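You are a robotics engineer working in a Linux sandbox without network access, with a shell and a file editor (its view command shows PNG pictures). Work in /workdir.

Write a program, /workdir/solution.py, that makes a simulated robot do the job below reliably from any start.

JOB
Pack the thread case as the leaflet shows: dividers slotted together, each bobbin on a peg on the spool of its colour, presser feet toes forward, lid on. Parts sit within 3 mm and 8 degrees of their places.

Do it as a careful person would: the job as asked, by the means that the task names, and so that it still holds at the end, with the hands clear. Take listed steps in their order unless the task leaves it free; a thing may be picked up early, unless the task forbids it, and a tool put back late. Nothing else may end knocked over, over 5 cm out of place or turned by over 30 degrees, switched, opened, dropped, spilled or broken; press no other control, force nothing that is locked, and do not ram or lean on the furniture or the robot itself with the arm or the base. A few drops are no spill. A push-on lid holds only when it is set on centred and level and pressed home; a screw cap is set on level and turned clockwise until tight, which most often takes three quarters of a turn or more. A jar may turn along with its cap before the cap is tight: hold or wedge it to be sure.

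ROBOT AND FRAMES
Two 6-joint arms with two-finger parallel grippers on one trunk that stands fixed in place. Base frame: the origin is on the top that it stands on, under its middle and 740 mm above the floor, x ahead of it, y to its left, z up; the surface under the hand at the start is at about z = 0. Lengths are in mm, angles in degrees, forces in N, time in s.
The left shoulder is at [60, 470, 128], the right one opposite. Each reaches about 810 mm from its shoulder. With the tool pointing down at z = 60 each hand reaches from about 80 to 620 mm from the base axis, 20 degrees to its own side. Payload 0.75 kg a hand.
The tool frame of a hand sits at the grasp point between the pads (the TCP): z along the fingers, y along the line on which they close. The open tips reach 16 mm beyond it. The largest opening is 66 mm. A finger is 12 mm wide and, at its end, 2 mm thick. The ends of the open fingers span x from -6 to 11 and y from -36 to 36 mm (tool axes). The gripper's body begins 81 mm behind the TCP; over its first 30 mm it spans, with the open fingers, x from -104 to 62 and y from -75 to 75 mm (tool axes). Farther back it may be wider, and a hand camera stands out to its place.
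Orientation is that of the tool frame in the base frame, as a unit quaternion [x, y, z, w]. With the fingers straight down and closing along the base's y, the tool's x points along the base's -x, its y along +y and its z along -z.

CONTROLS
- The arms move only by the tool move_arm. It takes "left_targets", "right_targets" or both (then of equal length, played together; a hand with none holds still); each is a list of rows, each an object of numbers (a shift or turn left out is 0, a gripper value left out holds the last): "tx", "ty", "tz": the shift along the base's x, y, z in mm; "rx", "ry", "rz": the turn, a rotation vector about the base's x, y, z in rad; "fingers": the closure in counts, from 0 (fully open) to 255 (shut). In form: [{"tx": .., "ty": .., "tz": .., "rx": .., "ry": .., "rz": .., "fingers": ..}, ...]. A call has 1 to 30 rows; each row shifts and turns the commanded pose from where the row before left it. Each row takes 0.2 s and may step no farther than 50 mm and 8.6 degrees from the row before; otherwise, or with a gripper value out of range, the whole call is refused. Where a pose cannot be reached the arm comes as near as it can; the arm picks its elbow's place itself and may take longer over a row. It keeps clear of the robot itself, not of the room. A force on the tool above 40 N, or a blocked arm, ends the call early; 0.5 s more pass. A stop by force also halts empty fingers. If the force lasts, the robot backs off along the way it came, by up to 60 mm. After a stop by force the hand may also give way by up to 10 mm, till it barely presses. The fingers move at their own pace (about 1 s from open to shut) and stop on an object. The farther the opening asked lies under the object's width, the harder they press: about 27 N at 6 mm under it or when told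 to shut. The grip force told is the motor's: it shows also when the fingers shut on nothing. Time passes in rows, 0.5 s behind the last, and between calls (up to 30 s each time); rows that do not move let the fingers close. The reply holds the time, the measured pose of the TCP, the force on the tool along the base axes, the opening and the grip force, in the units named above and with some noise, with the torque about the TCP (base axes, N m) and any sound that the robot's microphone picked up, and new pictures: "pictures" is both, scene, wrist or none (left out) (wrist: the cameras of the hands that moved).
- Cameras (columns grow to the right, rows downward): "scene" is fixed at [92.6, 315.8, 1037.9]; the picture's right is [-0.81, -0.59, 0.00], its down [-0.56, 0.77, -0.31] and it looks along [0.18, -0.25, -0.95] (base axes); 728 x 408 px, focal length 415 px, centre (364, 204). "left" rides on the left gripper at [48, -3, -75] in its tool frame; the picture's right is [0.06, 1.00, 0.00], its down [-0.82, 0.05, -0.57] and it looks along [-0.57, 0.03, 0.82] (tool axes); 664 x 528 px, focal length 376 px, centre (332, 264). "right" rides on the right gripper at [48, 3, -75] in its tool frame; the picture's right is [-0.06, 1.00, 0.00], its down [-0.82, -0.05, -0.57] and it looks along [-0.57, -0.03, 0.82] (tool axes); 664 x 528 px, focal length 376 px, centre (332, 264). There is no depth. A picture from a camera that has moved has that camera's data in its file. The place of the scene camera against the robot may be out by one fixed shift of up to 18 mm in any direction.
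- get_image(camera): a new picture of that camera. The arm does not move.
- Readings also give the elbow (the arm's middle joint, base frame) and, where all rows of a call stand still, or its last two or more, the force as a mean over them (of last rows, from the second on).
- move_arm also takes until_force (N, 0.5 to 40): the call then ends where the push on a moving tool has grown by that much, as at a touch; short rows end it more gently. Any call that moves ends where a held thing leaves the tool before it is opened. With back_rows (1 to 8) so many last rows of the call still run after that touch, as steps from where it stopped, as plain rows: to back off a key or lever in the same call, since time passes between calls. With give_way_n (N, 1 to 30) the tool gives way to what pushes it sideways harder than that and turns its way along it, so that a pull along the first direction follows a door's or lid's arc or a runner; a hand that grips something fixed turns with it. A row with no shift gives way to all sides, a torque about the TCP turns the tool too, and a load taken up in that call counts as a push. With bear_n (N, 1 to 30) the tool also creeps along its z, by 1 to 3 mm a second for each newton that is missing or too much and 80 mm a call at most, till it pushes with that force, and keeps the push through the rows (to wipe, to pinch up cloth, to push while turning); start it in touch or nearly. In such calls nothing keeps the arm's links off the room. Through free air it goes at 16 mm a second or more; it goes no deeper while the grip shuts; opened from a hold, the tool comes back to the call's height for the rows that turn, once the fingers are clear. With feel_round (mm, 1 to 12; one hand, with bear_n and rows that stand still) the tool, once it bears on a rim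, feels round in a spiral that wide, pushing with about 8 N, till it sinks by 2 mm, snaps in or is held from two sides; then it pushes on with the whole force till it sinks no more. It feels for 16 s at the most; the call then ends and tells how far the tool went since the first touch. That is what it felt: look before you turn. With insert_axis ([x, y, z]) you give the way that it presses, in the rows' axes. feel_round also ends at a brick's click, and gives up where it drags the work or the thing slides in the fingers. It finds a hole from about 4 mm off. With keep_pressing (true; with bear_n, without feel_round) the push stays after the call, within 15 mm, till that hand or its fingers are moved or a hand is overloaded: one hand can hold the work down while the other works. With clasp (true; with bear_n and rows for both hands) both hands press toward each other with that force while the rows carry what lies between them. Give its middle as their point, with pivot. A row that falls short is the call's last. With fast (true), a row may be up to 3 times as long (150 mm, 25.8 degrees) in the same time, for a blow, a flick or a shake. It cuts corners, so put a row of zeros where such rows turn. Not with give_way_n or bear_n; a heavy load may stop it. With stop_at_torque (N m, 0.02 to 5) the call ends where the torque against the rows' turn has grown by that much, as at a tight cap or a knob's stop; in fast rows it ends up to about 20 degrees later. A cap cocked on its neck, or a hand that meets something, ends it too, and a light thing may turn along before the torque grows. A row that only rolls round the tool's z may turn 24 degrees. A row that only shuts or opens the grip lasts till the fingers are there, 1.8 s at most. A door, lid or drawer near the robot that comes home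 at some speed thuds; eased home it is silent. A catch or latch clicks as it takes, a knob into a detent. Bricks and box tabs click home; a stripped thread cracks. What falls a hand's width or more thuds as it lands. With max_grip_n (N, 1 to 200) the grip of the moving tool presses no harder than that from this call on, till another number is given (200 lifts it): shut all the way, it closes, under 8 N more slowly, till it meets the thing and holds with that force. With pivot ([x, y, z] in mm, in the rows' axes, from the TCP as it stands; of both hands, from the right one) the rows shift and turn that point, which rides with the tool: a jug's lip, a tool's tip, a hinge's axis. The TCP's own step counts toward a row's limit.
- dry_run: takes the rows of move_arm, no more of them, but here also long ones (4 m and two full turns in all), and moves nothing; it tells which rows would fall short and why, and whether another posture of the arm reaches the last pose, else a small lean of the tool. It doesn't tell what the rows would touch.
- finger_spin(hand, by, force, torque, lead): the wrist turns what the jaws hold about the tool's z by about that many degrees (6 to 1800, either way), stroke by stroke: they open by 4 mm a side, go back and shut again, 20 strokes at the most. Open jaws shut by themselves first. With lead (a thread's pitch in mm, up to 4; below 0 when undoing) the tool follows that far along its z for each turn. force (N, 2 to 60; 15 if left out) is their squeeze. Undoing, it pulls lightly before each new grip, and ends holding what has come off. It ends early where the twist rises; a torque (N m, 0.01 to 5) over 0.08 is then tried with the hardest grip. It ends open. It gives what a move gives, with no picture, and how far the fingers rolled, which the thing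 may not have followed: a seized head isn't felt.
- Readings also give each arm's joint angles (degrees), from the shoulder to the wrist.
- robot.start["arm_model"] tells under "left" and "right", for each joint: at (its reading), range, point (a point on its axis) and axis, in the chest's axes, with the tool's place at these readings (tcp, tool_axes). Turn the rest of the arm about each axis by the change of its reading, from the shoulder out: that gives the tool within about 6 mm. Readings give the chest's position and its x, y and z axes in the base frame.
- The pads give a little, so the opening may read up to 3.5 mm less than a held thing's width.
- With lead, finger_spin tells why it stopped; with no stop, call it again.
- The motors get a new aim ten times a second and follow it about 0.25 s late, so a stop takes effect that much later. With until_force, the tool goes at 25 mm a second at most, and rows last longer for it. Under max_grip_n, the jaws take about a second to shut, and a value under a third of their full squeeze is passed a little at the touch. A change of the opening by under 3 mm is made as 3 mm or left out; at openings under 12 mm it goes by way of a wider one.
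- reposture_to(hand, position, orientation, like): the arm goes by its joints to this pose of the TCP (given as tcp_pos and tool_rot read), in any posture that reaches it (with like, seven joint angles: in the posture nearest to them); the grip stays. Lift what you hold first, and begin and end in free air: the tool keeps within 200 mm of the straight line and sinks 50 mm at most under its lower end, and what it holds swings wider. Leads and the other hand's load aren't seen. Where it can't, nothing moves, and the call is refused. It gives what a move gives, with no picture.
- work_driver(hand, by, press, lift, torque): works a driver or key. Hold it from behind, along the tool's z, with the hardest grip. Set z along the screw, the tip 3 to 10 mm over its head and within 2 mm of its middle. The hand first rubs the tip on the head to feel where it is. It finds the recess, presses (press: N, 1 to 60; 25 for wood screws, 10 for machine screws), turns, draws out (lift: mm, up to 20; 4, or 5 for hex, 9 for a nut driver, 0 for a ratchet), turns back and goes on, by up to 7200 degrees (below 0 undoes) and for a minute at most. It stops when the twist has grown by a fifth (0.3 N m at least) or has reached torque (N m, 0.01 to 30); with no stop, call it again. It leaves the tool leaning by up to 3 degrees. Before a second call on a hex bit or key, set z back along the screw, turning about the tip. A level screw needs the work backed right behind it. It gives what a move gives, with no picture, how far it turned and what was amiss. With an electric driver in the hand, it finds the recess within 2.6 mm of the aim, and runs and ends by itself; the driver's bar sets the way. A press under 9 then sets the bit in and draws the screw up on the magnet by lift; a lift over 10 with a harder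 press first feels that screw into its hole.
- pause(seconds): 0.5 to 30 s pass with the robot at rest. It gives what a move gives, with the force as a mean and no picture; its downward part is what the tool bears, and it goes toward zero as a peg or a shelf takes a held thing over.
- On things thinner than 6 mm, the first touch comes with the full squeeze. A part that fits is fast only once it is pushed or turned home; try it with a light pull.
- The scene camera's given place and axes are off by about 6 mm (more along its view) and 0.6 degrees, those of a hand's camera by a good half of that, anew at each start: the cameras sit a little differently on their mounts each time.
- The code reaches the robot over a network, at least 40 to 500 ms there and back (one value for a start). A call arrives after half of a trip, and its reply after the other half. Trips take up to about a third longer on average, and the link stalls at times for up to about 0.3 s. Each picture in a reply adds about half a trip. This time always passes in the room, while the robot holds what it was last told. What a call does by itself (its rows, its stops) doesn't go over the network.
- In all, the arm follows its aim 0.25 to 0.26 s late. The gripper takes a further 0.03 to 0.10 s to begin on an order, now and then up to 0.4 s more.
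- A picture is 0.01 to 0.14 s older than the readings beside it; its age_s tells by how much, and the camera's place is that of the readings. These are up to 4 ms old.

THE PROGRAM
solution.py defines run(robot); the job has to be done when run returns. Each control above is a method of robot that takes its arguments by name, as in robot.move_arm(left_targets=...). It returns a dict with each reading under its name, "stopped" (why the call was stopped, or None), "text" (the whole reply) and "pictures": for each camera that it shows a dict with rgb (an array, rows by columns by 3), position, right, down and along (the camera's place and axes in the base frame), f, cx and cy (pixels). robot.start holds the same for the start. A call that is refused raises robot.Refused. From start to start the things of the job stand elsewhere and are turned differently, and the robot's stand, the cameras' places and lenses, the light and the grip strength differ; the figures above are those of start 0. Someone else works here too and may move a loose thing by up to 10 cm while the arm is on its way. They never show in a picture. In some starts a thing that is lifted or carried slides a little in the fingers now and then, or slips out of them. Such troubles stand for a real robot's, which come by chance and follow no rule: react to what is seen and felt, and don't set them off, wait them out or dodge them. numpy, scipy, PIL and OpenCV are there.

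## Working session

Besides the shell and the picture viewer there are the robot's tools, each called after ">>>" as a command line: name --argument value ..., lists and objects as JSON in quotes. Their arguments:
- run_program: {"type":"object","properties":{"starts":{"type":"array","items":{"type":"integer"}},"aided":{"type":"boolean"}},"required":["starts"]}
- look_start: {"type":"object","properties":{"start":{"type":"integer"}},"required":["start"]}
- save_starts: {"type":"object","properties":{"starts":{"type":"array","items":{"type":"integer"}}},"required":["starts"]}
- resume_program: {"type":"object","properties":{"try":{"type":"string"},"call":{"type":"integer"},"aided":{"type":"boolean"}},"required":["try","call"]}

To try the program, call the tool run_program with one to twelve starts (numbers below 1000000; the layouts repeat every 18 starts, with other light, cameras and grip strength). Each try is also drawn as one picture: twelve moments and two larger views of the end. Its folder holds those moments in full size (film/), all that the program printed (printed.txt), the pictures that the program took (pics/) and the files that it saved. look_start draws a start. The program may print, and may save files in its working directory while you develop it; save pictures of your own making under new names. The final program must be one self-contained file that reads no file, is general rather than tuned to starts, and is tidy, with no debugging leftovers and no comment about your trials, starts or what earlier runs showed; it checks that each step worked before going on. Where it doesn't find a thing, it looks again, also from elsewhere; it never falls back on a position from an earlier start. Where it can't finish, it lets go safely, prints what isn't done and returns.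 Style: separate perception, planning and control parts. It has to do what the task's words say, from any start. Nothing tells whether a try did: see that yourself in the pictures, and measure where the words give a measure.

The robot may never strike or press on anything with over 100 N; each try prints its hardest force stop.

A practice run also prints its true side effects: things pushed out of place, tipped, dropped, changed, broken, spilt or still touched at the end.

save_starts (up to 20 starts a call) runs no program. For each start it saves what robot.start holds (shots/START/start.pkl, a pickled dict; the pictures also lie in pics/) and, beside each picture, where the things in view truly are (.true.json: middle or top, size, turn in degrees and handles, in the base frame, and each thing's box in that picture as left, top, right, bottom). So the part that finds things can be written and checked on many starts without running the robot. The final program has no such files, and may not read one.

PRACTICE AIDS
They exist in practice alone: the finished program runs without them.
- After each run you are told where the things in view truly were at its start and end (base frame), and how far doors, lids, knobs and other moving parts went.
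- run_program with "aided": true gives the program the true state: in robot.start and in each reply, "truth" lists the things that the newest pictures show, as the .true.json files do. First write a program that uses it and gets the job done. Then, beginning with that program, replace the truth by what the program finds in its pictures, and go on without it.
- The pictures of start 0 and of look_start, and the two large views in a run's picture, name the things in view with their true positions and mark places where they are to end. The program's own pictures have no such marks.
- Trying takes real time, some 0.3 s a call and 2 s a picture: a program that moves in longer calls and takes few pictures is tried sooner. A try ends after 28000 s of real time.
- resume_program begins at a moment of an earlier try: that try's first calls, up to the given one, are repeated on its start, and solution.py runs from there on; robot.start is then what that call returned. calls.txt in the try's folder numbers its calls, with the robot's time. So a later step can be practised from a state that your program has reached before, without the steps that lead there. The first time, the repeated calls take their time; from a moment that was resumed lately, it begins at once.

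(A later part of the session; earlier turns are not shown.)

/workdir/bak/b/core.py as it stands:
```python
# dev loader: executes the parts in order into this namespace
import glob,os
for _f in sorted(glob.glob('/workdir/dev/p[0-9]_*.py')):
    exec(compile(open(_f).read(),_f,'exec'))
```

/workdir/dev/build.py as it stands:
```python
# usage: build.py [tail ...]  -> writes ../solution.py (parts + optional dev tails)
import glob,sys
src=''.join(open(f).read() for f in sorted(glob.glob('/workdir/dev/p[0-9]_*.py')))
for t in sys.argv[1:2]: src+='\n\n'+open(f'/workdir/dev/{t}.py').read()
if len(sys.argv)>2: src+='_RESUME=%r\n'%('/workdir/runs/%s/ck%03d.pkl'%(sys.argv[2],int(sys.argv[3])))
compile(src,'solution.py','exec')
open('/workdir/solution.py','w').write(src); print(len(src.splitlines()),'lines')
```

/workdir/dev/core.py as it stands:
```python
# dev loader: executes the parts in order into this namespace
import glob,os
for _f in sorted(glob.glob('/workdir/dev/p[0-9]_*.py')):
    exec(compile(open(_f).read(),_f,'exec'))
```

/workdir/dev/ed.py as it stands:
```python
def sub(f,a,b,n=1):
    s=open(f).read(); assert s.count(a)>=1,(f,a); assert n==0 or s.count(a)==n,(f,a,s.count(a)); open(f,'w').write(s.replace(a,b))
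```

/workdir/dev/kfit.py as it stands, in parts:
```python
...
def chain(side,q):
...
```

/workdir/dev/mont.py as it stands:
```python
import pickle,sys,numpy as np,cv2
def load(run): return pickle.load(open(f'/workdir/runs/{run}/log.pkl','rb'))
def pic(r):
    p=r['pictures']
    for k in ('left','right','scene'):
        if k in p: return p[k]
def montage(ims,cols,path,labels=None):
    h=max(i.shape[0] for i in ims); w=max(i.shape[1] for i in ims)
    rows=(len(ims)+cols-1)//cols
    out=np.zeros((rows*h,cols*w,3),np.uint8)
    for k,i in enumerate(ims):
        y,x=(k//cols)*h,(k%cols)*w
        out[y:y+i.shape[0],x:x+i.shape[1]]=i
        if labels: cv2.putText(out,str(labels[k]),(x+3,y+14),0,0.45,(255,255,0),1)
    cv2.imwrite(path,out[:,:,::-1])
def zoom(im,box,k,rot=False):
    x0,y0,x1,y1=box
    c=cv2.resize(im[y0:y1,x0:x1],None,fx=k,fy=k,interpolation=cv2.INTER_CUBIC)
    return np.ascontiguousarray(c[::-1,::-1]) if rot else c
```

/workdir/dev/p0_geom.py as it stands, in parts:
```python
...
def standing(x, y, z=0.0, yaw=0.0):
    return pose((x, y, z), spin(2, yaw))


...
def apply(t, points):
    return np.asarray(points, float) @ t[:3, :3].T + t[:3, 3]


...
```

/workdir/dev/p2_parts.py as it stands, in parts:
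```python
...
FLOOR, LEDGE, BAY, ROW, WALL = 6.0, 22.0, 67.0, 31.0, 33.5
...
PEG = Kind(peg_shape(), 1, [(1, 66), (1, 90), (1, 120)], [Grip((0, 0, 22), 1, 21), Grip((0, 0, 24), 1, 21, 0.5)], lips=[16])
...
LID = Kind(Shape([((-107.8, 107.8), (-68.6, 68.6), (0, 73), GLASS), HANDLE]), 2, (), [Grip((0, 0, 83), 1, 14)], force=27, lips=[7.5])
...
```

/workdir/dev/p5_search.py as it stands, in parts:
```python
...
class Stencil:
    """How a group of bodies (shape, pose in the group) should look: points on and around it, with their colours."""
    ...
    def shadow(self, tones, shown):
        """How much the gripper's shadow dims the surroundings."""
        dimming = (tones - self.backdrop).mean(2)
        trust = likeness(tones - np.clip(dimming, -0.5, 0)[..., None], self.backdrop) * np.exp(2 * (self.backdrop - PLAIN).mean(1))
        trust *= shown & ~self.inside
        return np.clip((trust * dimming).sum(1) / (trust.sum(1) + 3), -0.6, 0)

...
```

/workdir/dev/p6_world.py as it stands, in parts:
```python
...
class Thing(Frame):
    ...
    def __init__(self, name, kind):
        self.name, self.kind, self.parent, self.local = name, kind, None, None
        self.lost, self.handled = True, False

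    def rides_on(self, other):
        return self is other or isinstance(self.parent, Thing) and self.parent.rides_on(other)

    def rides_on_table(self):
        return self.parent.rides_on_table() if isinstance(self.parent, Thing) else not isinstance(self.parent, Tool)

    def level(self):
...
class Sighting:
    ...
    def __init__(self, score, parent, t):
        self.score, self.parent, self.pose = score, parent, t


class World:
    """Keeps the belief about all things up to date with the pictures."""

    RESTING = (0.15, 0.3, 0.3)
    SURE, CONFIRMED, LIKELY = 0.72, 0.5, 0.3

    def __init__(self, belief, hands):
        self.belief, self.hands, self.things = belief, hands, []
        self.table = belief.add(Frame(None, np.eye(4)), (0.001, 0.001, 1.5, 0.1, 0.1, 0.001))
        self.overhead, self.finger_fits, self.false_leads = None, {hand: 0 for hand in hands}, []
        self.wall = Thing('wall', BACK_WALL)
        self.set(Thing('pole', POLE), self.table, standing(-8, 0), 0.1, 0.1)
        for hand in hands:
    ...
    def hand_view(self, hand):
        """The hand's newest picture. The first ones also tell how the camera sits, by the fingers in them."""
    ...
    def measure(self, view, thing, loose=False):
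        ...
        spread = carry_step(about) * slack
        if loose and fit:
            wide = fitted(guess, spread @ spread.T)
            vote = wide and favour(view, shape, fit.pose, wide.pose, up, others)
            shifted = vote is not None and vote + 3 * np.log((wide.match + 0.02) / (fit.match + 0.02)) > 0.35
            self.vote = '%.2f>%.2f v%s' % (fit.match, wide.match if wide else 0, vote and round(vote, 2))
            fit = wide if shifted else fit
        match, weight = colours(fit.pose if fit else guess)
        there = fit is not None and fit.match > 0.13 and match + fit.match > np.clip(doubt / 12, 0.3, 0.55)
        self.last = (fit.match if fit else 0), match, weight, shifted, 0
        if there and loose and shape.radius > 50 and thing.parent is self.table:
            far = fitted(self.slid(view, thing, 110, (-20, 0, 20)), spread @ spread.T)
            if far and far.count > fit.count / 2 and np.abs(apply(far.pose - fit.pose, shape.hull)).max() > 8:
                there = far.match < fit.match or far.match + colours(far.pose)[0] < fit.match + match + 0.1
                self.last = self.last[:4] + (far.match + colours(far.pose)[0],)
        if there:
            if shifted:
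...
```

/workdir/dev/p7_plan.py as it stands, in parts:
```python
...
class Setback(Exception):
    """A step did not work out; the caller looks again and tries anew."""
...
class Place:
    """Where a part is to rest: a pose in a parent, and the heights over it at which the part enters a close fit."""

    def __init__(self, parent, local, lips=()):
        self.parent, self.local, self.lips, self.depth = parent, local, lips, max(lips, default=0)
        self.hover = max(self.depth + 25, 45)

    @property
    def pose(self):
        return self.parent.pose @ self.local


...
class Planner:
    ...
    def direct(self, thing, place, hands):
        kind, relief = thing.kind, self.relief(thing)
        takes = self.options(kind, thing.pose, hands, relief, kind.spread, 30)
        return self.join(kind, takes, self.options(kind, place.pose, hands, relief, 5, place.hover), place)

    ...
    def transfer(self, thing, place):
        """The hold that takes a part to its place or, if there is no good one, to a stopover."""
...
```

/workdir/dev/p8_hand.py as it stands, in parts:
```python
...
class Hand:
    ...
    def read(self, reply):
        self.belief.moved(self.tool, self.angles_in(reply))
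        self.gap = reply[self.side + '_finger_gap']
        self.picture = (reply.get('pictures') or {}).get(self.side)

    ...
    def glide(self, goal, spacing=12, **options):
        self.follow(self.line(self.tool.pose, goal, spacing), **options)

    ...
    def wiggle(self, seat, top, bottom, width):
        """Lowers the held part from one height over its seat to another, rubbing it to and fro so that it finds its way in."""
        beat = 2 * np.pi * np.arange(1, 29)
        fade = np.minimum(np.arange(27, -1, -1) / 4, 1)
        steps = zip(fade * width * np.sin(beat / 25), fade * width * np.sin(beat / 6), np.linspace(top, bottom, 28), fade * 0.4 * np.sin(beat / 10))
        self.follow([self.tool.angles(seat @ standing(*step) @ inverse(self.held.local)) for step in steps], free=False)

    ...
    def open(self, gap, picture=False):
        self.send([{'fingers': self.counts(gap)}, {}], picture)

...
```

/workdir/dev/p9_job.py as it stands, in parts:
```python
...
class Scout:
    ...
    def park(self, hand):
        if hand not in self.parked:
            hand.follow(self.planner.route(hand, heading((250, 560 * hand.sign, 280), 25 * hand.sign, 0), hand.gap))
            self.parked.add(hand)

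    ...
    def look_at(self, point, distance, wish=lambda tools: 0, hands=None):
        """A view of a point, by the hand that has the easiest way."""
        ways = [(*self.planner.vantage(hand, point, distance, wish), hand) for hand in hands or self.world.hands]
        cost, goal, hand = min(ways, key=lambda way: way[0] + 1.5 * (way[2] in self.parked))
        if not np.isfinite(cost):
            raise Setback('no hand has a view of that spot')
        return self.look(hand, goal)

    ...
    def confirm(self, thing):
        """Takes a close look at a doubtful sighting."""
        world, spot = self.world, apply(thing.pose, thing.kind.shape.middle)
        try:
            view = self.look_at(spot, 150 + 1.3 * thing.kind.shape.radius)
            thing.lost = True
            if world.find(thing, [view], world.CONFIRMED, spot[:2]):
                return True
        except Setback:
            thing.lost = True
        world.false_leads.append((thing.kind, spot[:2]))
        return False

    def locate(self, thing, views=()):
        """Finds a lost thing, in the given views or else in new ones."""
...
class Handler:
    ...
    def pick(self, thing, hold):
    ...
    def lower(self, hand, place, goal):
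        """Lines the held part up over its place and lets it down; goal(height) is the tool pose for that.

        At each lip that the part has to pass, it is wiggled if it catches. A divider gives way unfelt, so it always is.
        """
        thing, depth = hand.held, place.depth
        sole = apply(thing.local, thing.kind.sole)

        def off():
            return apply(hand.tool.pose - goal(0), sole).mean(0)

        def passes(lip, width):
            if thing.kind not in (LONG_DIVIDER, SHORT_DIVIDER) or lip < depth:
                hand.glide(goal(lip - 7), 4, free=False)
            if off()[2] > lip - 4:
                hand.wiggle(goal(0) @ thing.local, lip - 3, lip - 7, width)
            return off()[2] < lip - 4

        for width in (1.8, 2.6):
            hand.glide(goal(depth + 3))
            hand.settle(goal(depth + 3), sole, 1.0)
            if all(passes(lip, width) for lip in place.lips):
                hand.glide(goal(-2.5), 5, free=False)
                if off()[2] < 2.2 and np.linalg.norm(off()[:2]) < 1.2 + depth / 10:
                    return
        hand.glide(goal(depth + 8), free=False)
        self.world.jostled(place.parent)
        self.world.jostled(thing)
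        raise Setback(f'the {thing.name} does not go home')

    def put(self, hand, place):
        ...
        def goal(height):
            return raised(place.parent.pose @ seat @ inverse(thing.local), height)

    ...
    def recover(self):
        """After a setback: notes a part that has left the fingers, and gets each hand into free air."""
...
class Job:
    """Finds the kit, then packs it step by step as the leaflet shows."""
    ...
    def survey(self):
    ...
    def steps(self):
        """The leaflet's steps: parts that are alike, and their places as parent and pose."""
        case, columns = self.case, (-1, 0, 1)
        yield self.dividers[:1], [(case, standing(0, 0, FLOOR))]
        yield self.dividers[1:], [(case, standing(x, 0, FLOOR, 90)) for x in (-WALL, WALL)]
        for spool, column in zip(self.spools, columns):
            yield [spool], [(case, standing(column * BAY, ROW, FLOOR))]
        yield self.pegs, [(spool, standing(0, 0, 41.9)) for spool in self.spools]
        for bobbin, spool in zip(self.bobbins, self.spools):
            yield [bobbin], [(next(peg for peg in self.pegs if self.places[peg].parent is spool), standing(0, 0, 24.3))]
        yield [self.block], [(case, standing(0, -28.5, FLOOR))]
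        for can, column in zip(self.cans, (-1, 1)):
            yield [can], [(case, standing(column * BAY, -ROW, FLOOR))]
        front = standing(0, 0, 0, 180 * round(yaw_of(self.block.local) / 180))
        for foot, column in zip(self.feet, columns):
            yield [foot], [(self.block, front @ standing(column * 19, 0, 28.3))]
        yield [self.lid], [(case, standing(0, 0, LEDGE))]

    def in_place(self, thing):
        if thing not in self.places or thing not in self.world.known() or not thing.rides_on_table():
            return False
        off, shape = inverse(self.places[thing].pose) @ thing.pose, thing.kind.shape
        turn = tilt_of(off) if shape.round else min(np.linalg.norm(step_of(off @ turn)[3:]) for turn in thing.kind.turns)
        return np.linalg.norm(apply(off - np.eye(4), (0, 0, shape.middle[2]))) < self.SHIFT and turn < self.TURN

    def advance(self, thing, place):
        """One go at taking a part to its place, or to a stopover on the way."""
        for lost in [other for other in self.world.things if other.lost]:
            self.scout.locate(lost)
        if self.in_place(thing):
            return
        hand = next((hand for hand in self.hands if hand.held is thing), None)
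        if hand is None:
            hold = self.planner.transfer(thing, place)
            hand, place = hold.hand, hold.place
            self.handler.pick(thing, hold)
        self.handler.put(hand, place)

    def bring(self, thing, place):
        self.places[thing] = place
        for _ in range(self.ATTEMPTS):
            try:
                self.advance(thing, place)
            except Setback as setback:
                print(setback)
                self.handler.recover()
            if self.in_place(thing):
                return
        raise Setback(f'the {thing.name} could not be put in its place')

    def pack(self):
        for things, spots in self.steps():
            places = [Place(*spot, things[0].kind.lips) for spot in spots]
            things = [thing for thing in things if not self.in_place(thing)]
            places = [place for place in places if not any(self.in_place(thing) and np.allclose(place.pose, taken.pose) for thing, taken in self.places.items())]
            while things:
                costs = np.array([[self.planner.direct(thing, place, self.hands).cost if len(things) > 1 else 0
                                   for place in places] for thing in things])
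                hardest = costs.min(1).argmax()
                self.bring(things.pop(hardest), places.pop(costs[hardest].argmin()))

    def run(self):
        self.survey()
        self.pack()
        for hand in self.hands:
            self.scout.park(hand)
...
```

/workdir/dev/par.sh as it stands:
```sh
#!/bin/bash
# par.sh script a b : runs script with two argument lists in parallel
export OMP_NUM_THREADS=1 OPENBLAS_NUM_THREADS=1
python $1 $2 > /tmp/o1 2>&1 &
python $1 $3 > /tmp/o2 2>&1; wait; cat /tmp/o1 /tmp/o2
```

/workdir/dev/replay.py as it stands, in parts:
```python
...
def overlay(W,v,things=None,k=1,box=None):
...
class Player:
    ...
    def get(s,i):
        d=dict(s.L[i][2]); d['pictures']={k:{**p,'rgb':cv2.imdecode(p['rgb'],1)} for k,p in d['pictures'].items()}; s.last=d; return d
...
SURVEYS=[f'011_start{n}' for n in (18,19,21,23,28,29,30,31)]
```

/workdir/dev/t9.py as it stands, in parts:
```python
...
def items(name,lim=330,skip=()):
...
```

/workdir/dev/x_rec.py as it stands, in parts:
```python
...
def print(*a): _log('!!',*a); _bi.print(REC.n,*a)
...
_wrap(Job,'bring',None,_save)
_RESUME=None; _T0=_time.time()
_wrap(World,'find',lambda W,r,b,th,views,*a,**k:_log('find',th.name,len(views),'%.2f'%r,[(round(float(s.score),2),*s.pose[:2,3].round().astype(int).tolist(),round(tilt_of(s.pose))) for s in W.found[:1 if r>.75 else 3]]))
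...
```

View /workdir/v/a.png

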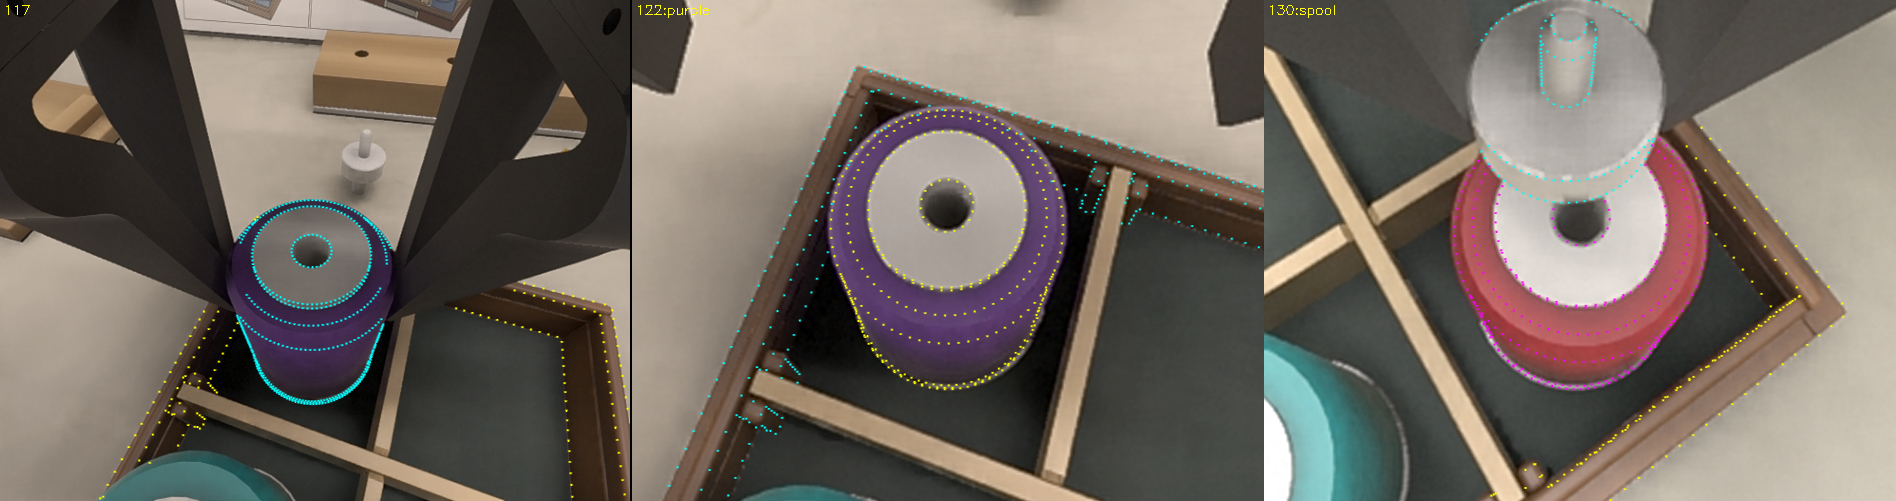

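```bash
cd /workdir/dev && python - <<'E'
from ed import *
sub('p6_world.py','SURE, CONFIRMED, LIKELY = 0.72, 0.5, 0.3','SURE, CONFIRMED, LIKELY = 0.72, 0.45, 0.3')
sub('p6_world.py',"there = fit is not None and fit.match > 0.13 and match + fit.match > np.clip(doubt / 12, 0.3, 0.55)",
 "there = fit is not None and fit.match > 0.13 and (match + fit.match > np.clip(doubt / 12, 0.3, 0.55) or not thing.rides_on_table())")
sub('p7_plan.py','''    def __init__(self, parent, local, lips=()):
        self.parent, self.local, self.lips, self.depth = parent, local, lips, max(lips, default=0)
        self.hover = max(self.depth + 25, 45)
''','''    def __init__(self, parent, local, lips=(), skyline=0):
        self.parent, self.local, self.lips, self.depth = parent, local, lips, max(lips, default=0)
        self.hover = max(self.depth + 25, 45, skyline + 8 - self.pose[2, 3])
''')
sub('p8_hand.py','''        steps = zip(fade * width * np.sin(beat / 25),''','''        length = width * (1.8 if self.held.kind.shape.radius > 50 else 1)
        steps = zip(fade * length * np.sin(beat / 25),''')
sub('p9_job.py','''            view = self.look_at(spot, 150 + 1.3 * thing.kind.shape.radius)
''','''            view = self.look_at(spot, 165 + 1.3 * thing.kind.shape.radius, lambda tools: 4 * np.abs(tools[:, 2, 0] + 0.45))
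''')
sub('p9_job.py','''                hand.glide(goal(-2.5), 5, free=False)
''','''                hand.glide(goal(-2.5), 5, free=False)
                if thing.kind is LID:
                    for push in (-6, -10, -14, -18, -22, -2.5):
                        hand.glide(goal(push), 5, free=False)
''')
s=open('p9_job.py').read()
a=s.index('    def advance(self')
s=s[:a]+'''    def advance(self, thing, place):
        """One go at taking a part to its place, or to a stopover on the way."""
        for needed in (*place.parent.chain(), *thing.chain()):
            if needed.lost:
                self.scout.locate(needed)
        if self.in_place(thing):
            return
        hand = next((hand for hand in self.hands if hand.held is thing), None)
        if hand is None:
            hold = self.planner.transfer(thing, place)
            hand, place = hold.hand, hold.place
            self.handler.pick(thing, hold)
        self.handler.put(hand, place)

    def bring(self, thing, place):
        self.places[thing] = place
        for _ in range(self.ATTEMPTS):
            try:
                self.advance(thing, place)
            except Setback as setback:
                print(setback)
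                self.handler.recover()
            if self.in_place(thing):
                return
        raise Setback(f'the {thing.name} could not be put in its place')

    def fill(self, things, spots):
        """Puts parts that are alike into their places, the hardest to handle first."""
        skyline = max(apply(other.pose, other.kind.shape.hull)[:, 2].max() for other in self.world.things if other.rides_on(self.case))
        taken = [self.places[thing].pose for thing in things if self.in_place(thing)]
        places = [Place(*spot, things[0].kind.lips, skyline) for spot in spots]
        places = [place for place in places if not any(np.allclose(place.pose, t) for t in taken)]
        things = [thing for thing in things if not self.in_place(thing)]
        while things:
            costs = np.array([[self.planner.direct(thing, place, self.hands).cost if len(things) > 1 and not thing.lost else 0
                               for place in places] for thing in things])
            hardest = costs.min(1).argmax()
            self.bring(things.pop(hardest), places.pop(costs[hardest].argmin()))

    def pack(self):
        for things, spots in self.steps():
            self.fill(things, spots)
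        self.fill([self.lid], [(self.case, standing(0, 0, LEDGE))])

    def run(self):
        self.survey()
        self.pack()
        for hand in self.hands:
            self.scout.park(hand)


def run(robot):
    Job(robot).run()
'''
s=s.replace("        yield [self.lid], [(case, standing(0, 0, LEDGE))]\n","")
open('p9_job.py','w').write(s)
sub('p6_world.py','''    def rides_on(self, other):
        return self is other or isinstance(self.parent, Thing) and self.parent.rides_on(other)

    def rides_on_table(self):
        return self.parent.rides_on_table() if isinstance(self.parent, Thing) else not isinstance(self.parent, Tool)
''','''    def chain(self):
        """The things that carry this one, the lowest first, and then itself."""
        return [*self.parent.chain(), self] if isinstance(self.parent, Thing) else [self]

    def rides_on(self, other):
        return other in self.chain()

    def rides_on_table(self):
        return not isinstance(self.chain()[0].parent, Tool)
''')
sub('x_rec.py','''_RESUME=None;''','''import os as _os
_ONLY={}; _bring=Job.bring
def _b2(J,th,pl):
    if _re.search(_ONLY.get(_os.getcwd().split('start')[-1],''),th.name): return _bring(J,th,pl)
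    J.places[th]=pl
Job.bring=_b2
_RESUME=None;''')
sub('build.py','''if len(sys.argv)>2: src+=''','''only=dict(a.split('=') for a in sys.argv if '=' in a); sys.argv=[a for a in sys.argv if '=' not in a]
if only: src+='_ONLY=%r\\n'%only
if len(sys.argv)>2: src+=''')
E
python build.py x_rec 43=lid 45=lid "47=block|oil|tin|foot" "51=spool|peg|bobbin"
```

```text
2092 lines
```

>>> run_program --starts '[43,45,47,51]' --aided true

```text
start 43: the program ran to its end; ended at 632 s after 155 calls; force stops 0; side effects: none; picture: runs/016_start43/film.png
truly, at the start (base frame, mm): thread case middle [302.0, 35.0, 15.0], turned 180.0 degrees; long divider middle [471.0, 375.0, 22.0], turned -94.0 degrees; short divider middle [391.0, 380.0, 22.0], turned -94.0 degrees; short divider middle [431.0, 378.0, 22.0], turned -94.0 degrees; red spool middle [395.0, 253.0, 29.0], turned -85.0 degrees; bobbin peg middle [489.0, -106.0, 19.0], turned 76.0 degrees; red bobbin middle [303.0, 264.0, 30.0], turned -68.0 degrees; teal spool middle [297.0, 180.0, 29.0], turned 42.0 degrees; bobbin peg middle [633.0, 311.0, 19.0], turned -44.0 degrees; teal bobbin middle [260.0, 372.0, 30.0], turned -68.0 degrees; purple spool middle [275.0, 499.0, 29.0], turned -106.0 degrees; bobbin peg middle [420.0, 150.0, 19.0], turned 4.0 degrees; purple bobbin middle [282.0, 318.0, 30.0], turned -68.0 degrees; foot block middle [329.0, -103.0, 19.0], turned 174.0 degrees; gold presser foot middle [414.0, -116.0, 19.0], turned 1.0 degrees; white presser foot middle [203.0, -180.0, 19.0], turned -172.0 degrees
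truly, at the end (base frame, mm): thread case middle [302.0, 35.0, 15.0], turned 179.0 degrees; long divider middle [471.0, 375.0, 22.0], turned -94.0 degrees; short divider middle [391.0, 380.0, 22.0], turned -94.0 degrees; short divider middle [431.0, 378.0, 22.0], turned -94.0 degrees; red spool middle [395.0, 253.0, 29.0], turned -85.0 degrees; bobbin peg middle [489.0, -106.0, 19.0], turned 76.0 degrees; red bobbin middle [303.0, 264.0, 30.0], turned -68.0 degrees; teal spool middle [297.0, 180.0, 29.0], turned 42.0 degrees; bobbin peg middle [633.0, 311.0, 19.0], turned -44.0 degrees; teal bobbin middle [260.0, 372.0, 30.0], turned -68.0 degrees; purple spool middle [275.0, 499.0, 29.0], turned -106.0 degrees; bobbin peg middle [420.0, 150.0, 19.0], turned 4.0 degrees; purple bobbin middle [282.0, 318.0, 30.0], turned -68.0 degrees; foot block middle [329.0, -103.0, 19.0], turned 174.0 degrees; gold presser foot middle [414.0, -116.0, 19.0], turned 1.0 degrees; white presser foot middle [203.0, -180.0, 19.0], turned -172.0 degrees
71 the lid is not where it was
96 the lid is not to be found
120 the lid is not to be found
124 the lid is not where it was
147 the lid is not to be found
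152 the lid is not where it was
155 the lid is not where it was
155 0, in _b2 | if _re.search(_ONLY.get(_os.getcwd().split('start')[-1],''),th.name): return _bring(J,th,pl) | File "solution.py", line 2026, in g | r=f(self,*a,**k) | File "solution.py", line 1966, in bring | raise Setback(f'the {thing.name} could not be put in its place') | <run_path>.Setback: the lid could not be put in its place
155 pics 111 cpu 197 real 864

start 45: the program ran to its end; ended at 229 s after 70 calls; force stops 0; side effects: none; picture: runs/016_start45/film.png
truly, at the start (base frame, mm): thread case middle [348.0, 50.0, 15.0], turned -90.0 degrees; long divider middle [501.0, 332.0, 22.0], turned -80.0 degrees; short divider middle [422.0, 318.0, 22.0], turned -80.0 degrees; short divider middle [461.0, 325.0, 22.0], turned -80.0 degrees; red spool middle [112.0, 187.0, 29.0], turned 73.0 degrees; bobbin peg middle [459.0, -71.0, 19.0], turned 68.0 degrees; red bobbin middle [268.0, 252.0, 30.0], turned -90.0 degrees; teal spool middle [353.0, 328.0, 29.0], turned -78.0 degrees; bobbin peg middle [173.0, 117.0, 19.0], turned 145.0 degrees; teal bobbin middle [268.0, 368.0, 30.0], turned -90.0 degrees; purple spool middle [172.0, 347.0, 29.0], turned 157.0 degrees; bobbin peg middle [444.0, 194.0, 19.0], turned -42.0 degrees; purple bobbin middle [268.0, 310.0, 30.0], turned -90.0 degrees; foot block middle [307.0, -256.0, 19.0], turned -67.0 degrees; gold presser foot middle [247.0, 85.0, 19.0], turned -178.0 degrees; white presser foot middle [334.0, 213.0, 19.0], turned 178.0 degrees
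truly, at the end (base frame, mm): thread case middle [348.0, 50.0, 15.0], turned -90.0 degrees; long divider middle [501.0, 332.0, 22.0], turned -80.0 degrees; short divider middle [422.0, 318.0, 22.0], turned -80.0 degrees; short divider middle [461.0, 325.0, 22.0], turned -80.0 degrees; red spool middle [112.0, 187.0, 29.0], turned 73.0 degrees; bobbin peg middle [459.0, -71.0, 19.0], turned 68.0 degrees; red bobbin middle [268.0, 252.0, 30.0], turned -90.0 degrees; teal spool middle [353.0, 328.0, 29.0], turned -78.0 degrees; bobbin peg middle [173.0, 117.0, 19.0], turned 145.0 degrees; teal bobbin middle [268.0, 368.0, 30.0], turned -90.0 degrees; purple spool middle [172.0, 347.0, 29.0], turned 157.0 degrees; bobbin peg middle [444.0, 194.0, 19.0], turned -42.0 degrees; purple bobbin middle [268.0, 310.0, 30.0], turned -90.0 degrees; foot block middle [307.0, -256.0, 19.0], turned -67.0 degrees; gold presser foot middle [247.0, 85.0, 19.0], turned -178.0 degrees; white presser foot middle [334.0, 213.0, 19.0], turned 178.0 degrees
43 the lid is not where it was
48 the lid is not where it was
70 the lid is not to be found
70 no clear way for the right hand
70 no clear way for the right hand
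70 no clear way for the right hand
70 no clear way for the right hand
70 0, in _b2 | if _re.search(_ONLY.get(_os.getcwd().split('start')[-1],''),th.name): return _bring(J,th,pl) | File "solution.py", line 2026, in g | r=f(self,*a,**k) | File "solution.py", line 1966, in bring | raise Setback(f'the {thing.name} could not be put in its place') | <run_path>.Setback: the lid could not be put in its place
70 pics 44 cpu 61 real 354

start 47: the program ran to its end; ended at 309 s after 149 calls; force stops 0; side effects: case tin is still touched; picture: runs/016_start47/film.png
truly, at the start (base frame, mm): thread case middle [235.0, -126.0, 15.0], turned -7.0 degrees; long divider middle [436.0, 226.0, 22.0], turned -96.0 degrees; short divider middle [356.0, 234.0, 22.0], turned -96.0 degrees; short divider middle [396.0, 230.0, 22.0], turned -96.0 degrees; red spool middle [444.0, 379.0, 29.0], turned -137.0 degrees; bobbin peg middle [266.0, 249.0, 19.0], turned -168.0 degrees; red bobbin middle [203.0, 143.0, 30.0], turned -72.0 degrees; teal spool middle [211.0, 15.0, 29.0], turned -171.0 degrees; bobbin peg middle [297.0, 44.0, 19.0], turned 119.0 degrees; teal bobbin middle [168.0, 253.0, 30.0], turned -72.0 degrees; purple spool middle [362.0, 28.0, 29.0], turned -30.0 degrees; bobbin peg middle [427.0, 67.0, 19.0], turned 137.0 degrees; purple bobbin middle [185.0, 198.0, 30.0], turned -72.0 degrees; foot block middle [229.0, -343.0, 19.0], turned 98.0 degrees; gold presser foot middle [200.0, -443.0, 19.0], turned 113.0 degrees; white presser foot middle [127.0, -270.0, 19.0], turned 106.0 degrees
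truly, at the end (base frame, mm): thread case middle [236.0, -125.0, 15.0], turned -7.0 degrees; long divider middle [436.0, 226.0, 22.0], turned -96.0 degrees; short divider middle [356.0, 234.0, 22.0], turned -96.0 degrees; short divider middle [396.0, 230.0, 22.0], turned -96.0 degrees; red spool middle [444.0, 379.0, 29.0], turned -137.0 degrees; bobbin peg middle [266.0, 249.0, 19.0], turned -168.0 degrees; red bobbin middle [203.0, 143.0, 30.0], turned -72.0 degrees; teal spool middle [211.0, 15.0, 29.0], turned -171.0 degrees; bobbin peg middle [297.0, 44.0, 19.0], turned 119.0 degrees; teal bobbin middle [168.0, 253.0, 30.0], turned -72.0 degrees; purple spool middle [362.0, 28.0, 29.0], turned -30.0 degrees; bobbin peg middle [427.0, 67.0, 19.0], turned 137.0 degrees; purple bobbin middle [185.0, 198.0, 30.0], turned -72.0 degrees; foot block middle [233.0, -152.0, 25.0], turned 173.0 degrees; gold presser foot middle [200.0, -443.0, 19.0], turned 113.0 degrees; white presser foot middle [127.0, -270.0, 19.0], turned 106.0 degrees
64 the pin tin does not go home
99 the pin tin does not go home
126 the pin tin does not go home
135 the pin tin does not go home
147 the pin tin does not go home
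149 n _b2 | if _re.search(_ONLY.get(_os.getcwd().split('start')[-1],''),th.name): return _bring(J,th,pl) | File "solution.py", line 2026, in g | r=f(self,*a,**k) | File "solution.py", line 1966, in bring | raise Setback(f'the {thing.name} could not be put in its place') | <run_path>.Setback: the pin tin could not be put in its place
149 pics 48 cpu 68 real 529

start 51: the program ran to its end; ended at 231 s after 97 calls; force stops 0; side effects: case spool0 is still touched; picture: runs/016_start51/film.png
truly, at the start (base frame, mm): thread case middle [348.0, -50.0, 15.0], turned -90.0 degrees; long divider middle [493.0, 253.0, 22.0], turned -87.0 degrees; short divider middle [413.0, 249.0, 22.0], turned -87.0 degrees; short divider middle [453.0, 251.0, 22.0], turned -87.0 degrees; red spool middle [144.0, -32.0, 29.0], turned 54.0 degrees; bobbin peg middle [366.0, -230.0, 19.0], turned -52.0 degrees; red bobbin middle [160.0, 144.0, 30.0], turned -99.0 degrees; teal spool middle [335.0, 192.0, 29.0], turned -118.0 degrees; bobbin peg middle [422.0, 125.0, 19.0], turned -132.0 degrees; teal bobbin middle [178.0, 258.0, 30.0], turned -99.0 degrees; purple spool middle [319.0, 295.0, 29.0], turned 55.0 degrees; bobbin peg middle [492.0, -184.0, 19.0], turned 74.0 degrees; purple bobbin middle [169.0, 201.0, 30.0], turned -99.0 degrees; foot block middle [269.0, -389.0, 19.0], turned 137.0 degrees; gold presser foot middle [310.0, -269.0, 19.0], turned 110.0 degrees; white presser foot middle [354.0, -184.0, 19.0], turned -105.0 degrees
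truly, at the end (base frame, mm): thread case middle [348.0, -50.0, 15.0], turned -90.0 degrees; long divider middle [493.0, 253.0, 22.0], turned -87.0 degrees; short divider middle [413.0, 249.0, 22.0], turned -87.0 degrees; short divider middle [453.0, 251.0, 22.0], turned -87.0 degrees; red spool middle [380.0, 17.0, 74.0], turned 117.0 degrees; bobbin peg middle [366.0, -230.0, 19.0], turned -52.0 degrees; red bobbin middle [160.0, 144.0, 30.0], turned -99.0 degrees; teal spool middle [335.0, 192.0, 29.0], turned -118.0 degrees; bobbin peg middle [422.0, 125.0, 19.0], turned -132.0 degrees; teal bobbin middle [178.0, 258.0, 30.0], turned -99.0 degrees; purple spool middle [319.0, 295.0, 29.0], turned 55.0 degrees; bobbin peg middle [492.0, -184.0, 19.0], turned 74.0 degrees; purple bobbin middle [169.0, 201.0, 30.0], turned -99.0 degrees; foot block middle [269.0, -389.0, 19.0], turned 137.0 degrees; gold presser foot middle [310.0, -269.0, 19.0], turned 110.0 degrees; white presser foot middle [354.0, -184.0, 19.0], turned -105.0 degrees
37 the red spool does not go home
46 the red spool does not go home
55 the red spool does not go home
64 the red spool does not go home
74 the red spool does not go home
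86 the red spool does not go home
95 the red spool does not go home
97 _b2 | if _re.search(_ONLY.get(_os.getcwd().split('start')[-1],''),th.name): return _bring(J,th,pl) | File "solution.py", line 2026, in g | r=f(self,*a,**k) | File "solution.py", line 1966, in bring | raise Setback(f'the {thing.name} could not be put in its place') | <run_path>.Setback: the red spool could not be put in its place
97 pics 34 cpu 67 real 408
```

```bash
cd /workdir/runs && awk '$1>=20 && $1<=46' 016_start51/log.txt | grep -v find | cut -c1-130; echo; awk '$1>=49 && $1<=64' 016_start47/log.txt | cut -c1-130
```

```text
23 BRING red spool clock 102.3 cpu 48 real 192
23 PICK red spool left cost 0.1 [143.3 -31.3 -0.6] grip [0.0 0.0 38.0] 1 lean 7 to case
26    m red spool True 0.53 0.58 w40 [0.3 1.2 3.1 0.1 0.4 0.2]
27    m red spool True 0.45 0.62 w40 [0.1 -0.1 -0.0 -0.1 0.1 0.1]
28    settle 0 [0.3 0.3 -0.8]
30    g miss [0.3 0.4 -2.9] F [-0.2 -0.6 -4.8]
30  picked gap 42.7 [-0.1 0.1 2.4 -0.0 -0.0 0.0]
31    m red spool True 0.33 0.27 w34 [0.4 -0.4 0.2 -0.2 -0.0 -0.0]
31    m case True 0.40 0.80 w8 [-0.2 -0.6 -3.6 -0.2 0.1 -0.2]
31    true-est [-0.8 0.4 -3.6]
32    m red spool True 0.34 0.43 w34 [-0.1 0.1 -0.2 0.0 0.0 0.0]
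32    m case True 0.46 0.74 w5 [0.2 -0.3 -0.4 0.2 -0.1 -0.2]
32    true-est [-0.6 0.1 -3.3]
33    settle 0 [0.0 0.3 0.1] [0.0 0.3 0.1]
34    g miss [-0.0 0.2 5.1] F [1.3 -1.8 10.1]
35    settle 0 [0.3 0.2 -0.3] [0.3 0.2 -0.3]
36    g miss [0.1 0.1 5.1] F [0.0 -0.4 10.2]
37    g miss [-0.4 -0.3 -1.2] F [2.2 -3.2 -2.5]
37 !! the red spool does not go home
39    g miss [0.4 0.1 -1.5] F [0.6 -1.4 -5.5]
40    m red spool True 0.33 0.28 w34 [-0.1 0.2 0.3 0.3 0.1 0.0]
40    m case True 0.45 0.81 w8 [-0.2 -0.2 -1.1 0.0 0.0 -0.1]
40    true-est [-0.7 0.3 -3.4]
41    m red spool True 0.33 0.43 w34 [-0.1 0.1 -0.1 0.0 0.0 -0.0]
41    m case True 0.46 0.73 w5 [0.5 0.1 0.0 0.1 -0.2 0.0]
41    true-est [-0.3 -0.2 -3.9]
42    settle 0 [-0.6 0.3 0.6] [-0.6 0.3 0.6]
43    g miss [-0.5 -0.0 5.7] F [2.4 -4.1 11.2]
44    settle 0 [-0.1 -0.5 0.3] [-0.1 -0.5 0.3]
45    g miss [0.3 -1.3 5.5] F [2.0 -4.4 10.7]
46    g miss [-0.9 -0.6 -1.3] F [3.3 -6.0 -4.6]
46 !! the red spool does not go home

49    settle 1 [0.4 0.8 0.7]
51    g miss [0.5 -1.2 -0.2] F [1.8 0.0 -6.2]
51  picked gap 45.8 [-0.3 0.0 -0.5 0.0 -0.2 0.0]
52    m pin tin True 0.24 -0.01 w35 [-0.3 0.0 1.0 -0.0 0.0 -0.0]
52    m case True 0.46 0.76 w1 [0.8 -0.5 -2.1 -0.2 0.1 -0.1]
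53    m pin tin True 0.29 -0.07 w35 [-0.0 -0.0 0.1 0.0 -0.1 0.0]
53    m case True 0.53 0.66 w1 [0.2 -0.4 -0.8 -0.1 0.1 -0.1]
57    settle 3 [-1.2 1.6 1.7] [-1.2 1.6 1.7]
58    g miss [-1.2 1.5 7.0] F [-1.9 1.4 15.3]
62    settle 3 [-0.5 1.8 1.4] [-0.5 1.8 1.4]
63    g miss [-0.4 1.3 4.3] F [-0.7 0.8 13.3]
64    g miss [-0.5 -3.6 -3.3] F [1.1 2.2 -5.0]
64 !! the pin tin does not go home
```

```bash
cd /workdir/runs && awk '$1>=21 && $1<=50' 016_start45/log.txt | grep -v BRING | cut -c1-130; echo; grep -v BRING 016_start43/log.txt | awk '$1>=21 && $1<=72' | cut -c1-130
```

```text
21 find peg 1 1.07 [(1.07, 178, 116, 0)]
21 PICK lid right cost 1.1 [467.5 -242.6 2.4] grip [0.0 0.0 83.0] 1 lean 22 to case
22    m lid True 0.64 0.45 w15 [3.6 3.2 3.2 0.0 -0.3 0.4]
23    m lid True 0.60 0.55 w7 [0.2 0.3 1.1 0.1 -0.0 0.1]
24    settle 0 [0.0 -0.4 0.5]
26    g miss [-2.1 -0.6 -7.3] F [-0.1 0.0 -9.3]
26  picked gap 15.6 [0.1 -0.0 -0.6 0.0 0.1 0.0]
27    m lid True 0.49 0.03 w4 [0.5 -0.8 0.9 -0.3 -0.1 -0.2]
27    m case True 0.31 0.21 w17 [1.2 4.2 -0.7 0.2 -0.3 -0.2]
28    m lid True 0.55 0.11 w4 [-0.0 0.1 0.0 0.1 0.1 0.1]
28    m case True 0.38 -0.00 w10 [-0.8 0.7 0.5 0.2 -0.1 -0.2]
32    settle 3 [1.0 -1.2 -3.1] [1.4 -0.9 -4.2]
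33    g miss [0.2 -0.3 -1.5] F [-1.5 -3.0 1.0]
34    g miss [0.2 -0.2 1.6] F [-8.0 -9.1 -1.0]
35    g miss [0.4 0.1 5.0] F [4.0 6.1 6.5]
36    g miss [0.7 0.6 9.1] F [-1.6 -2.4 7.6]
37    g miss [0.9 0.8 13.1] F [-5.3 -8.1 10.7]
38    g miss [0.9 0.8 17.0] F [3.2 2.6 15.6]
39    g miss [0.9 0.7 20.9] F [-5.6 -10.7 14.2]
40    g miss [0.2 -0.2 1.7] F [-8.7 -15.0 -3.6]
43    m case True 0.34 0.14 w32 far0.19 [0.4 0.1 0.0 0.0 -0.0 -0.1]
43    m lid False 0.59 -0.46 w18 
43 !! the lid is not where it was
44 find lid 1 0.00 []
46 find lid 2 0.40 [(0.4, -50, -106, 0), (0.37, -50, -143, 0), (0.29, 351, -398, 0)]
47 find lid 1 0.48 [(0.48, -48, -172, 0)]
47 PICK lid right cost 1.1 [-48.3 -172.1 2.9] grip [0.0 0.0 83.0] 1 lean 22 to case
48    m lid False 0.10 0.31 w9 
48 !! the lid is not where it was
49 find lid 1 0.00 []

22 find red spool 15 1.01 [(1.01, 397, 254, 0)]
22 find teal spool 15 0.93 [(0.93, 300, 183, 0)]
22 find purple spool 15 0.99 [(0.99, 276, 498, 0)]
22 find foot block 15 1.31 [(1.31, 330, -105, 0)]
22 find oil bottle 15 0.94 [(0.94, 349, -175, 0)]
22 find pin tin 15 0.99 [(0.99, 70, -73, 0)]
22 find rack 15 1.19 [(1.19, 433, 378, 0)]
22 find peg strip 15 1.25 [(1.25, 496, 51, 0)]
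22 find bobbin strip 15 1.22 [(1.22, 283, 317, 0)]
22 find lid 15 0.70 [(0.7, 512, -297, 0)]
22 find long divider 15 0.90 [(0.9, 472, 376, 0)]
22 find short divider 15 1.14 [(1.14, 392, 382, 0)]
22 find short divider 15 1.11 [(1.11, 432, 379, 0)]
22 find red bobbin 15 1.01 [(1.01, 303, 266, 0)]
22 find teal bobbin 15 0.80 [(0.8, 261, 373, 0)]
22 find purple bobbin 15 0.94 [(0.94, 282, 319, 0)]
22 find peg 15 0.99 [(0.99, 421, 151, 0)]
22 find peg 15 0.91 [(0.91, 490, -107, 0)]
22 find peg 15 0.79 [(0.79, 630, 311, 0)]
22 find gold foot 15 0.95 [(0.95, 414, -116, 0)]
22 find white foot 15 0.69 [(0.69, 585, 229, 119), (0.61, 203, -179, 0), (0.54, 586, 230, 101)]
22 find black foot 15 0.86 [(0.86, 219, -281, 0)]
23 find lid 1 1.07 [(1.07, 513, -297, 0)]
25 find white foot 1 0.00 [(0.35, 586, 229, 119)]
25 find white foot 15 0.62 [(0.62, 203, -179, 0), (0.32, 244, -610, 119), (0.3, -29, -219, 119)]
26 find white foot 1 0.00 []
26 find white foot 15 0.35 [(0.35, 242, -608, 119), (0.3, -30, -219, 119), (0.26, 245, -631, 0)]
28 find white foot 1 0.00 [(0.31, 246, -638, 119), (0.28, 250, -638, 101), (0.17, 246, -642, 93)]
28 find white foot 15 0.00 [(0.3, -30, -219, 119), (0.16, -42, -336, 119)]
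30 find white foot 16 0.00 [(0.3, -30, -219, 119), (0.16, -42, -336, 119)]
34 find white foot 20 0.00 [(0.3, -30, -219, 119), (0.16, -42, -336, 119)]
39 find white foot 24 0.36 [(0.36, 370, -510, 119), (0.3, -30, -219, 119), (0.16, -42, -336, 119)]
40 find white foot 1 0.00 [(0.16, 361, -562, 93), (0.16, 355, -554, 119), (0.09, 357, -569, 101)]
40 find white foot 24 0.00 [(0.3, -30, -219, 119), (0.16, -42, -336, 119)]
45 find white foot 28 0.68 [(0.68, 629, 231, 119), (0.54, 618, 234, 101), (0.3, -30, -219, 119)]
46 find white foot 1 0.46 [(0.46, 607, 229, 119)]
46 PICK lid right cost 1.2 [513.0 -297.4 0.8] grip [0.0 0.0 83.0] 1 lean 22 to case
48    m lid True 0.68 0.71 w17 [-2.8 3.2 0.8 0.5 -0.0 0.1]
49    m lid True 0.55 0.54 w7 [-0.0 0.1 0.6 0.0 -0.0 -0.0]
51    settle 1 [-0.1 -0.4 1.0]
53    g miss [-1.6 -0.3 -6.0] F [0.5 1.3 -10.0]
53  picked gap 15.6 [-0.1 0.0 -1.0 0.0 0.1 0.0]
54    m lid True 0.43 0.02 w4 [1.2 -0.6 1.3 -0.7 -0.8 0.2]
54    m case True 0.34 0.17 w14 [-3.6 1.6 0.1 0.1 0.0 -0.3]
55    m lid True 0.42 0.05 w4 [0.1 0.0 0.1 -0.1 -0.0 -0.0]
55    m case True 0.35 0.07 w11 [-0.4 -0.0 -0.0 -0.0 0.0 -0.0]
59    settle 3 [-0.1 -1.0 -1.2] [-0.3 -0.7 -3.2]
60    g miss [0.3 0.7 3.1] F [5.0 14.8 -1.0]
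61    wiggle miss [0.0 0.8 0.2] F [5.8 19.8 -1.4]
62    g miss [-0.1 1.0 2.3] F [2.7 12.3 7.4]
63    g miss [-0.0 1.1 5.7] F [-3.8 -6.0 3.4]
64    g miss [0.0 1.0 9.7] F [-5.0 -10.1 5.3]
65    g miss [0.0 1.0 13.7] F [-1.8 1.8 10.9]
66    g miss [0.0 1.0 17.7] F [-2.3 0.2 14.3]
67    g miss [0.1 1.0 21.7] F [-2.7 -0.1 17.5]
68    g miss [0.2 0.9 2.9] F [-5.7 -15.4 -4.9]
71    m case True 0.34 0.24 w30 [0.5 -0.5 0.2 -0.1 0.1 -0.4]
71    m lid False 0.64 -0.35 w17 
71 !! the lid is not where it was
72 find lid 1 0.00 []
```

```bash
cd /workdir/dev && python show.py 016_start43 .75 25 26 46 55
```

```text
(no output)
```

View /workdir/v/a.png

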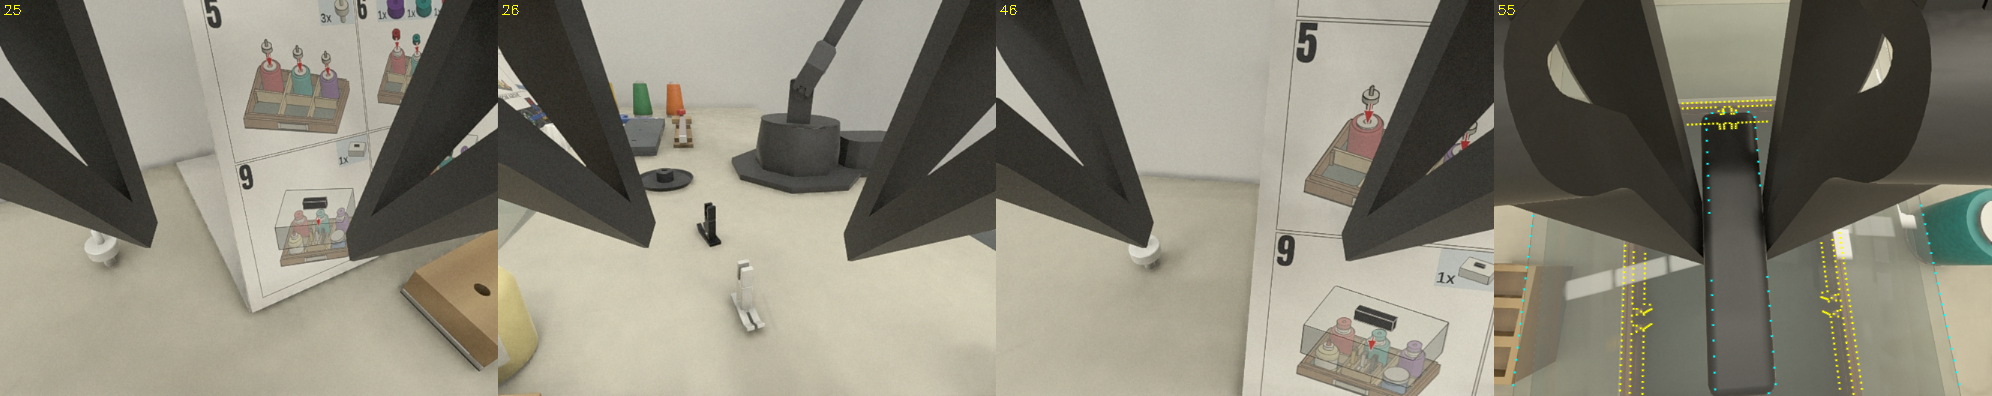

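```bash
cd /workdir/dev && cat > sv.py <<'E'
# sv.py RUN,RUN : replays the survey's views with the present code, finds all but pale things, pickles to /tmp/sv_RUN.pkl
from replay import *
import core
def named():
    d={k:v for k,v in vars(core).items() if isinstance(v,Kind)}
    for n in ('SPOOLS','BOBBINS','FEET'): d.update({n+c:k for c,k in vars(core)[n].items()})
    return d
def save(o,path):
    ids={id(v):k for k,v in named().items()}
    class P(pickle.Pickler):
        def persistent_id(s,o): return 'robot' if isinstance(o,Player) else ids.get(id(o))
    with open(path,'wb') as f: P(f).dump(o)
def fetch(run):
    d=named()
    class U(pickle.Unpickler):
        def persistent_load(s,k): return d.get(k)
    return U(open(f'/tmp/sv_{run}.pkl','rb')).load()
class Done(Exception): pass
ALL=SURVEYS+['015_start37','015_start38','015_start40','015_start42','016_start43','016_start45','016_start47','016_start51']
if __name__=='__main__':
    find=World.find
    for run in (ALL[int(sys.argv[1])::2] if len(sys.argv[1])==1 else sys.argv[1].split(',')):
        p=Player(run); J=Job(p); sc=[]
        def f(W,th,views,*a,**k):
            if th.kind is PEG: save((J,views,p.n),f'/tmp/sv_{run}.pkl'); raise Done
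            r=find(W,th,views,*a,**k)
            if r<.72: sc.append('%s %.2f'%(th.name,r))
            return r
        World.find=f
        try: J.survey()
        except Done: print(run,p.n,*sc,flush=True)
        except EOFError as e: print(run,e)
E
time ./par.sh sv.py 0 1; df -h /tmp | tail -1; python - <<'E'
from sv import *
J,views,n=fetch('016_start43'); W=J.world
p=Player('016_start43'); h=J.hands[0]; ims=[]
for k in (25,46):
    h.read(p.get(k)); v=W.hand_view(h); ims.append(overlay(W,v,[J.leaflet]))
v=views[11]; ims.append(overlay(W,v,[J.leaflet,J.lid]))
montage(ims,3,'/workdir/v/a.png')
E
```

```text
Still running in the background as job /tmp/bash_jobs.1000/7f2ea13757c1 (pid 2266).
```

View /workdir/v/a.png

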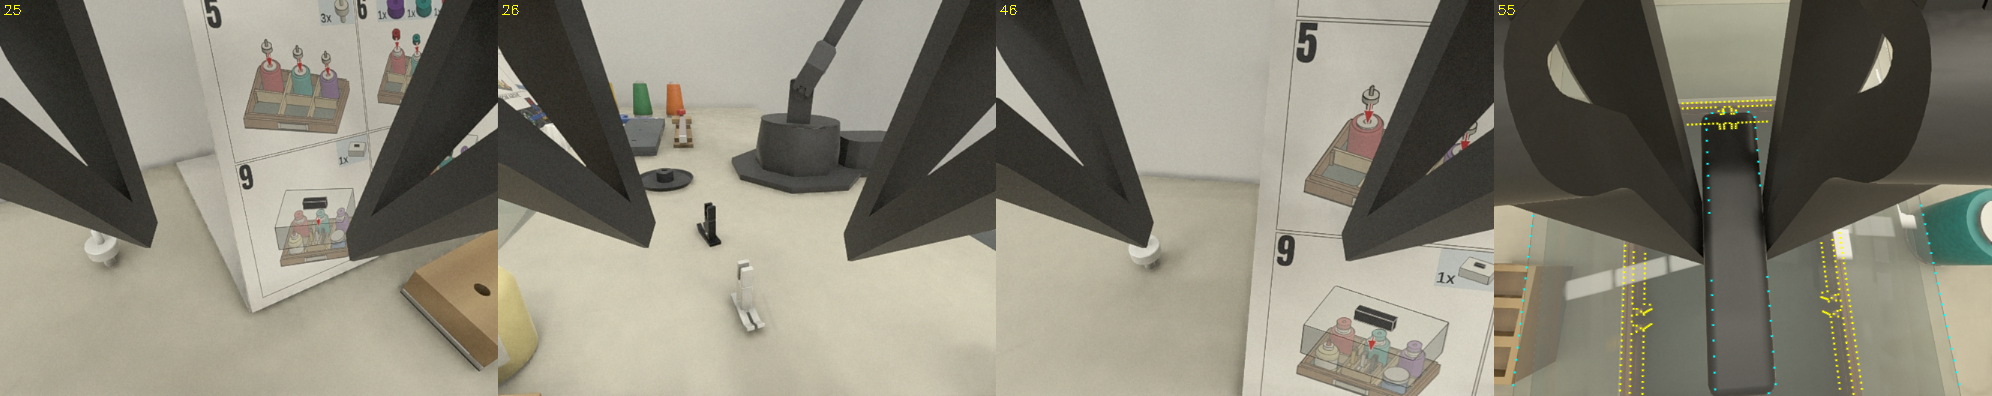

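```bash
cat /tmp/o1 /tmp/o2; free -m; ps aux | grep "sv.py" | head -3 | cut -c1-150; df -h /tmp | tail -1
```

```text
               total        used        free      shared  buff/cache   available
Mem:            3984         570        3262          13         374        3414
Swap:              0           0           0
agent     2269  0.0  0.1   5260  4144 ?        S    07:31   0:00 /bin/bash ./par.sh sv.py 0 1
/dev/vda        252G  3.2G   78G   4% /
```

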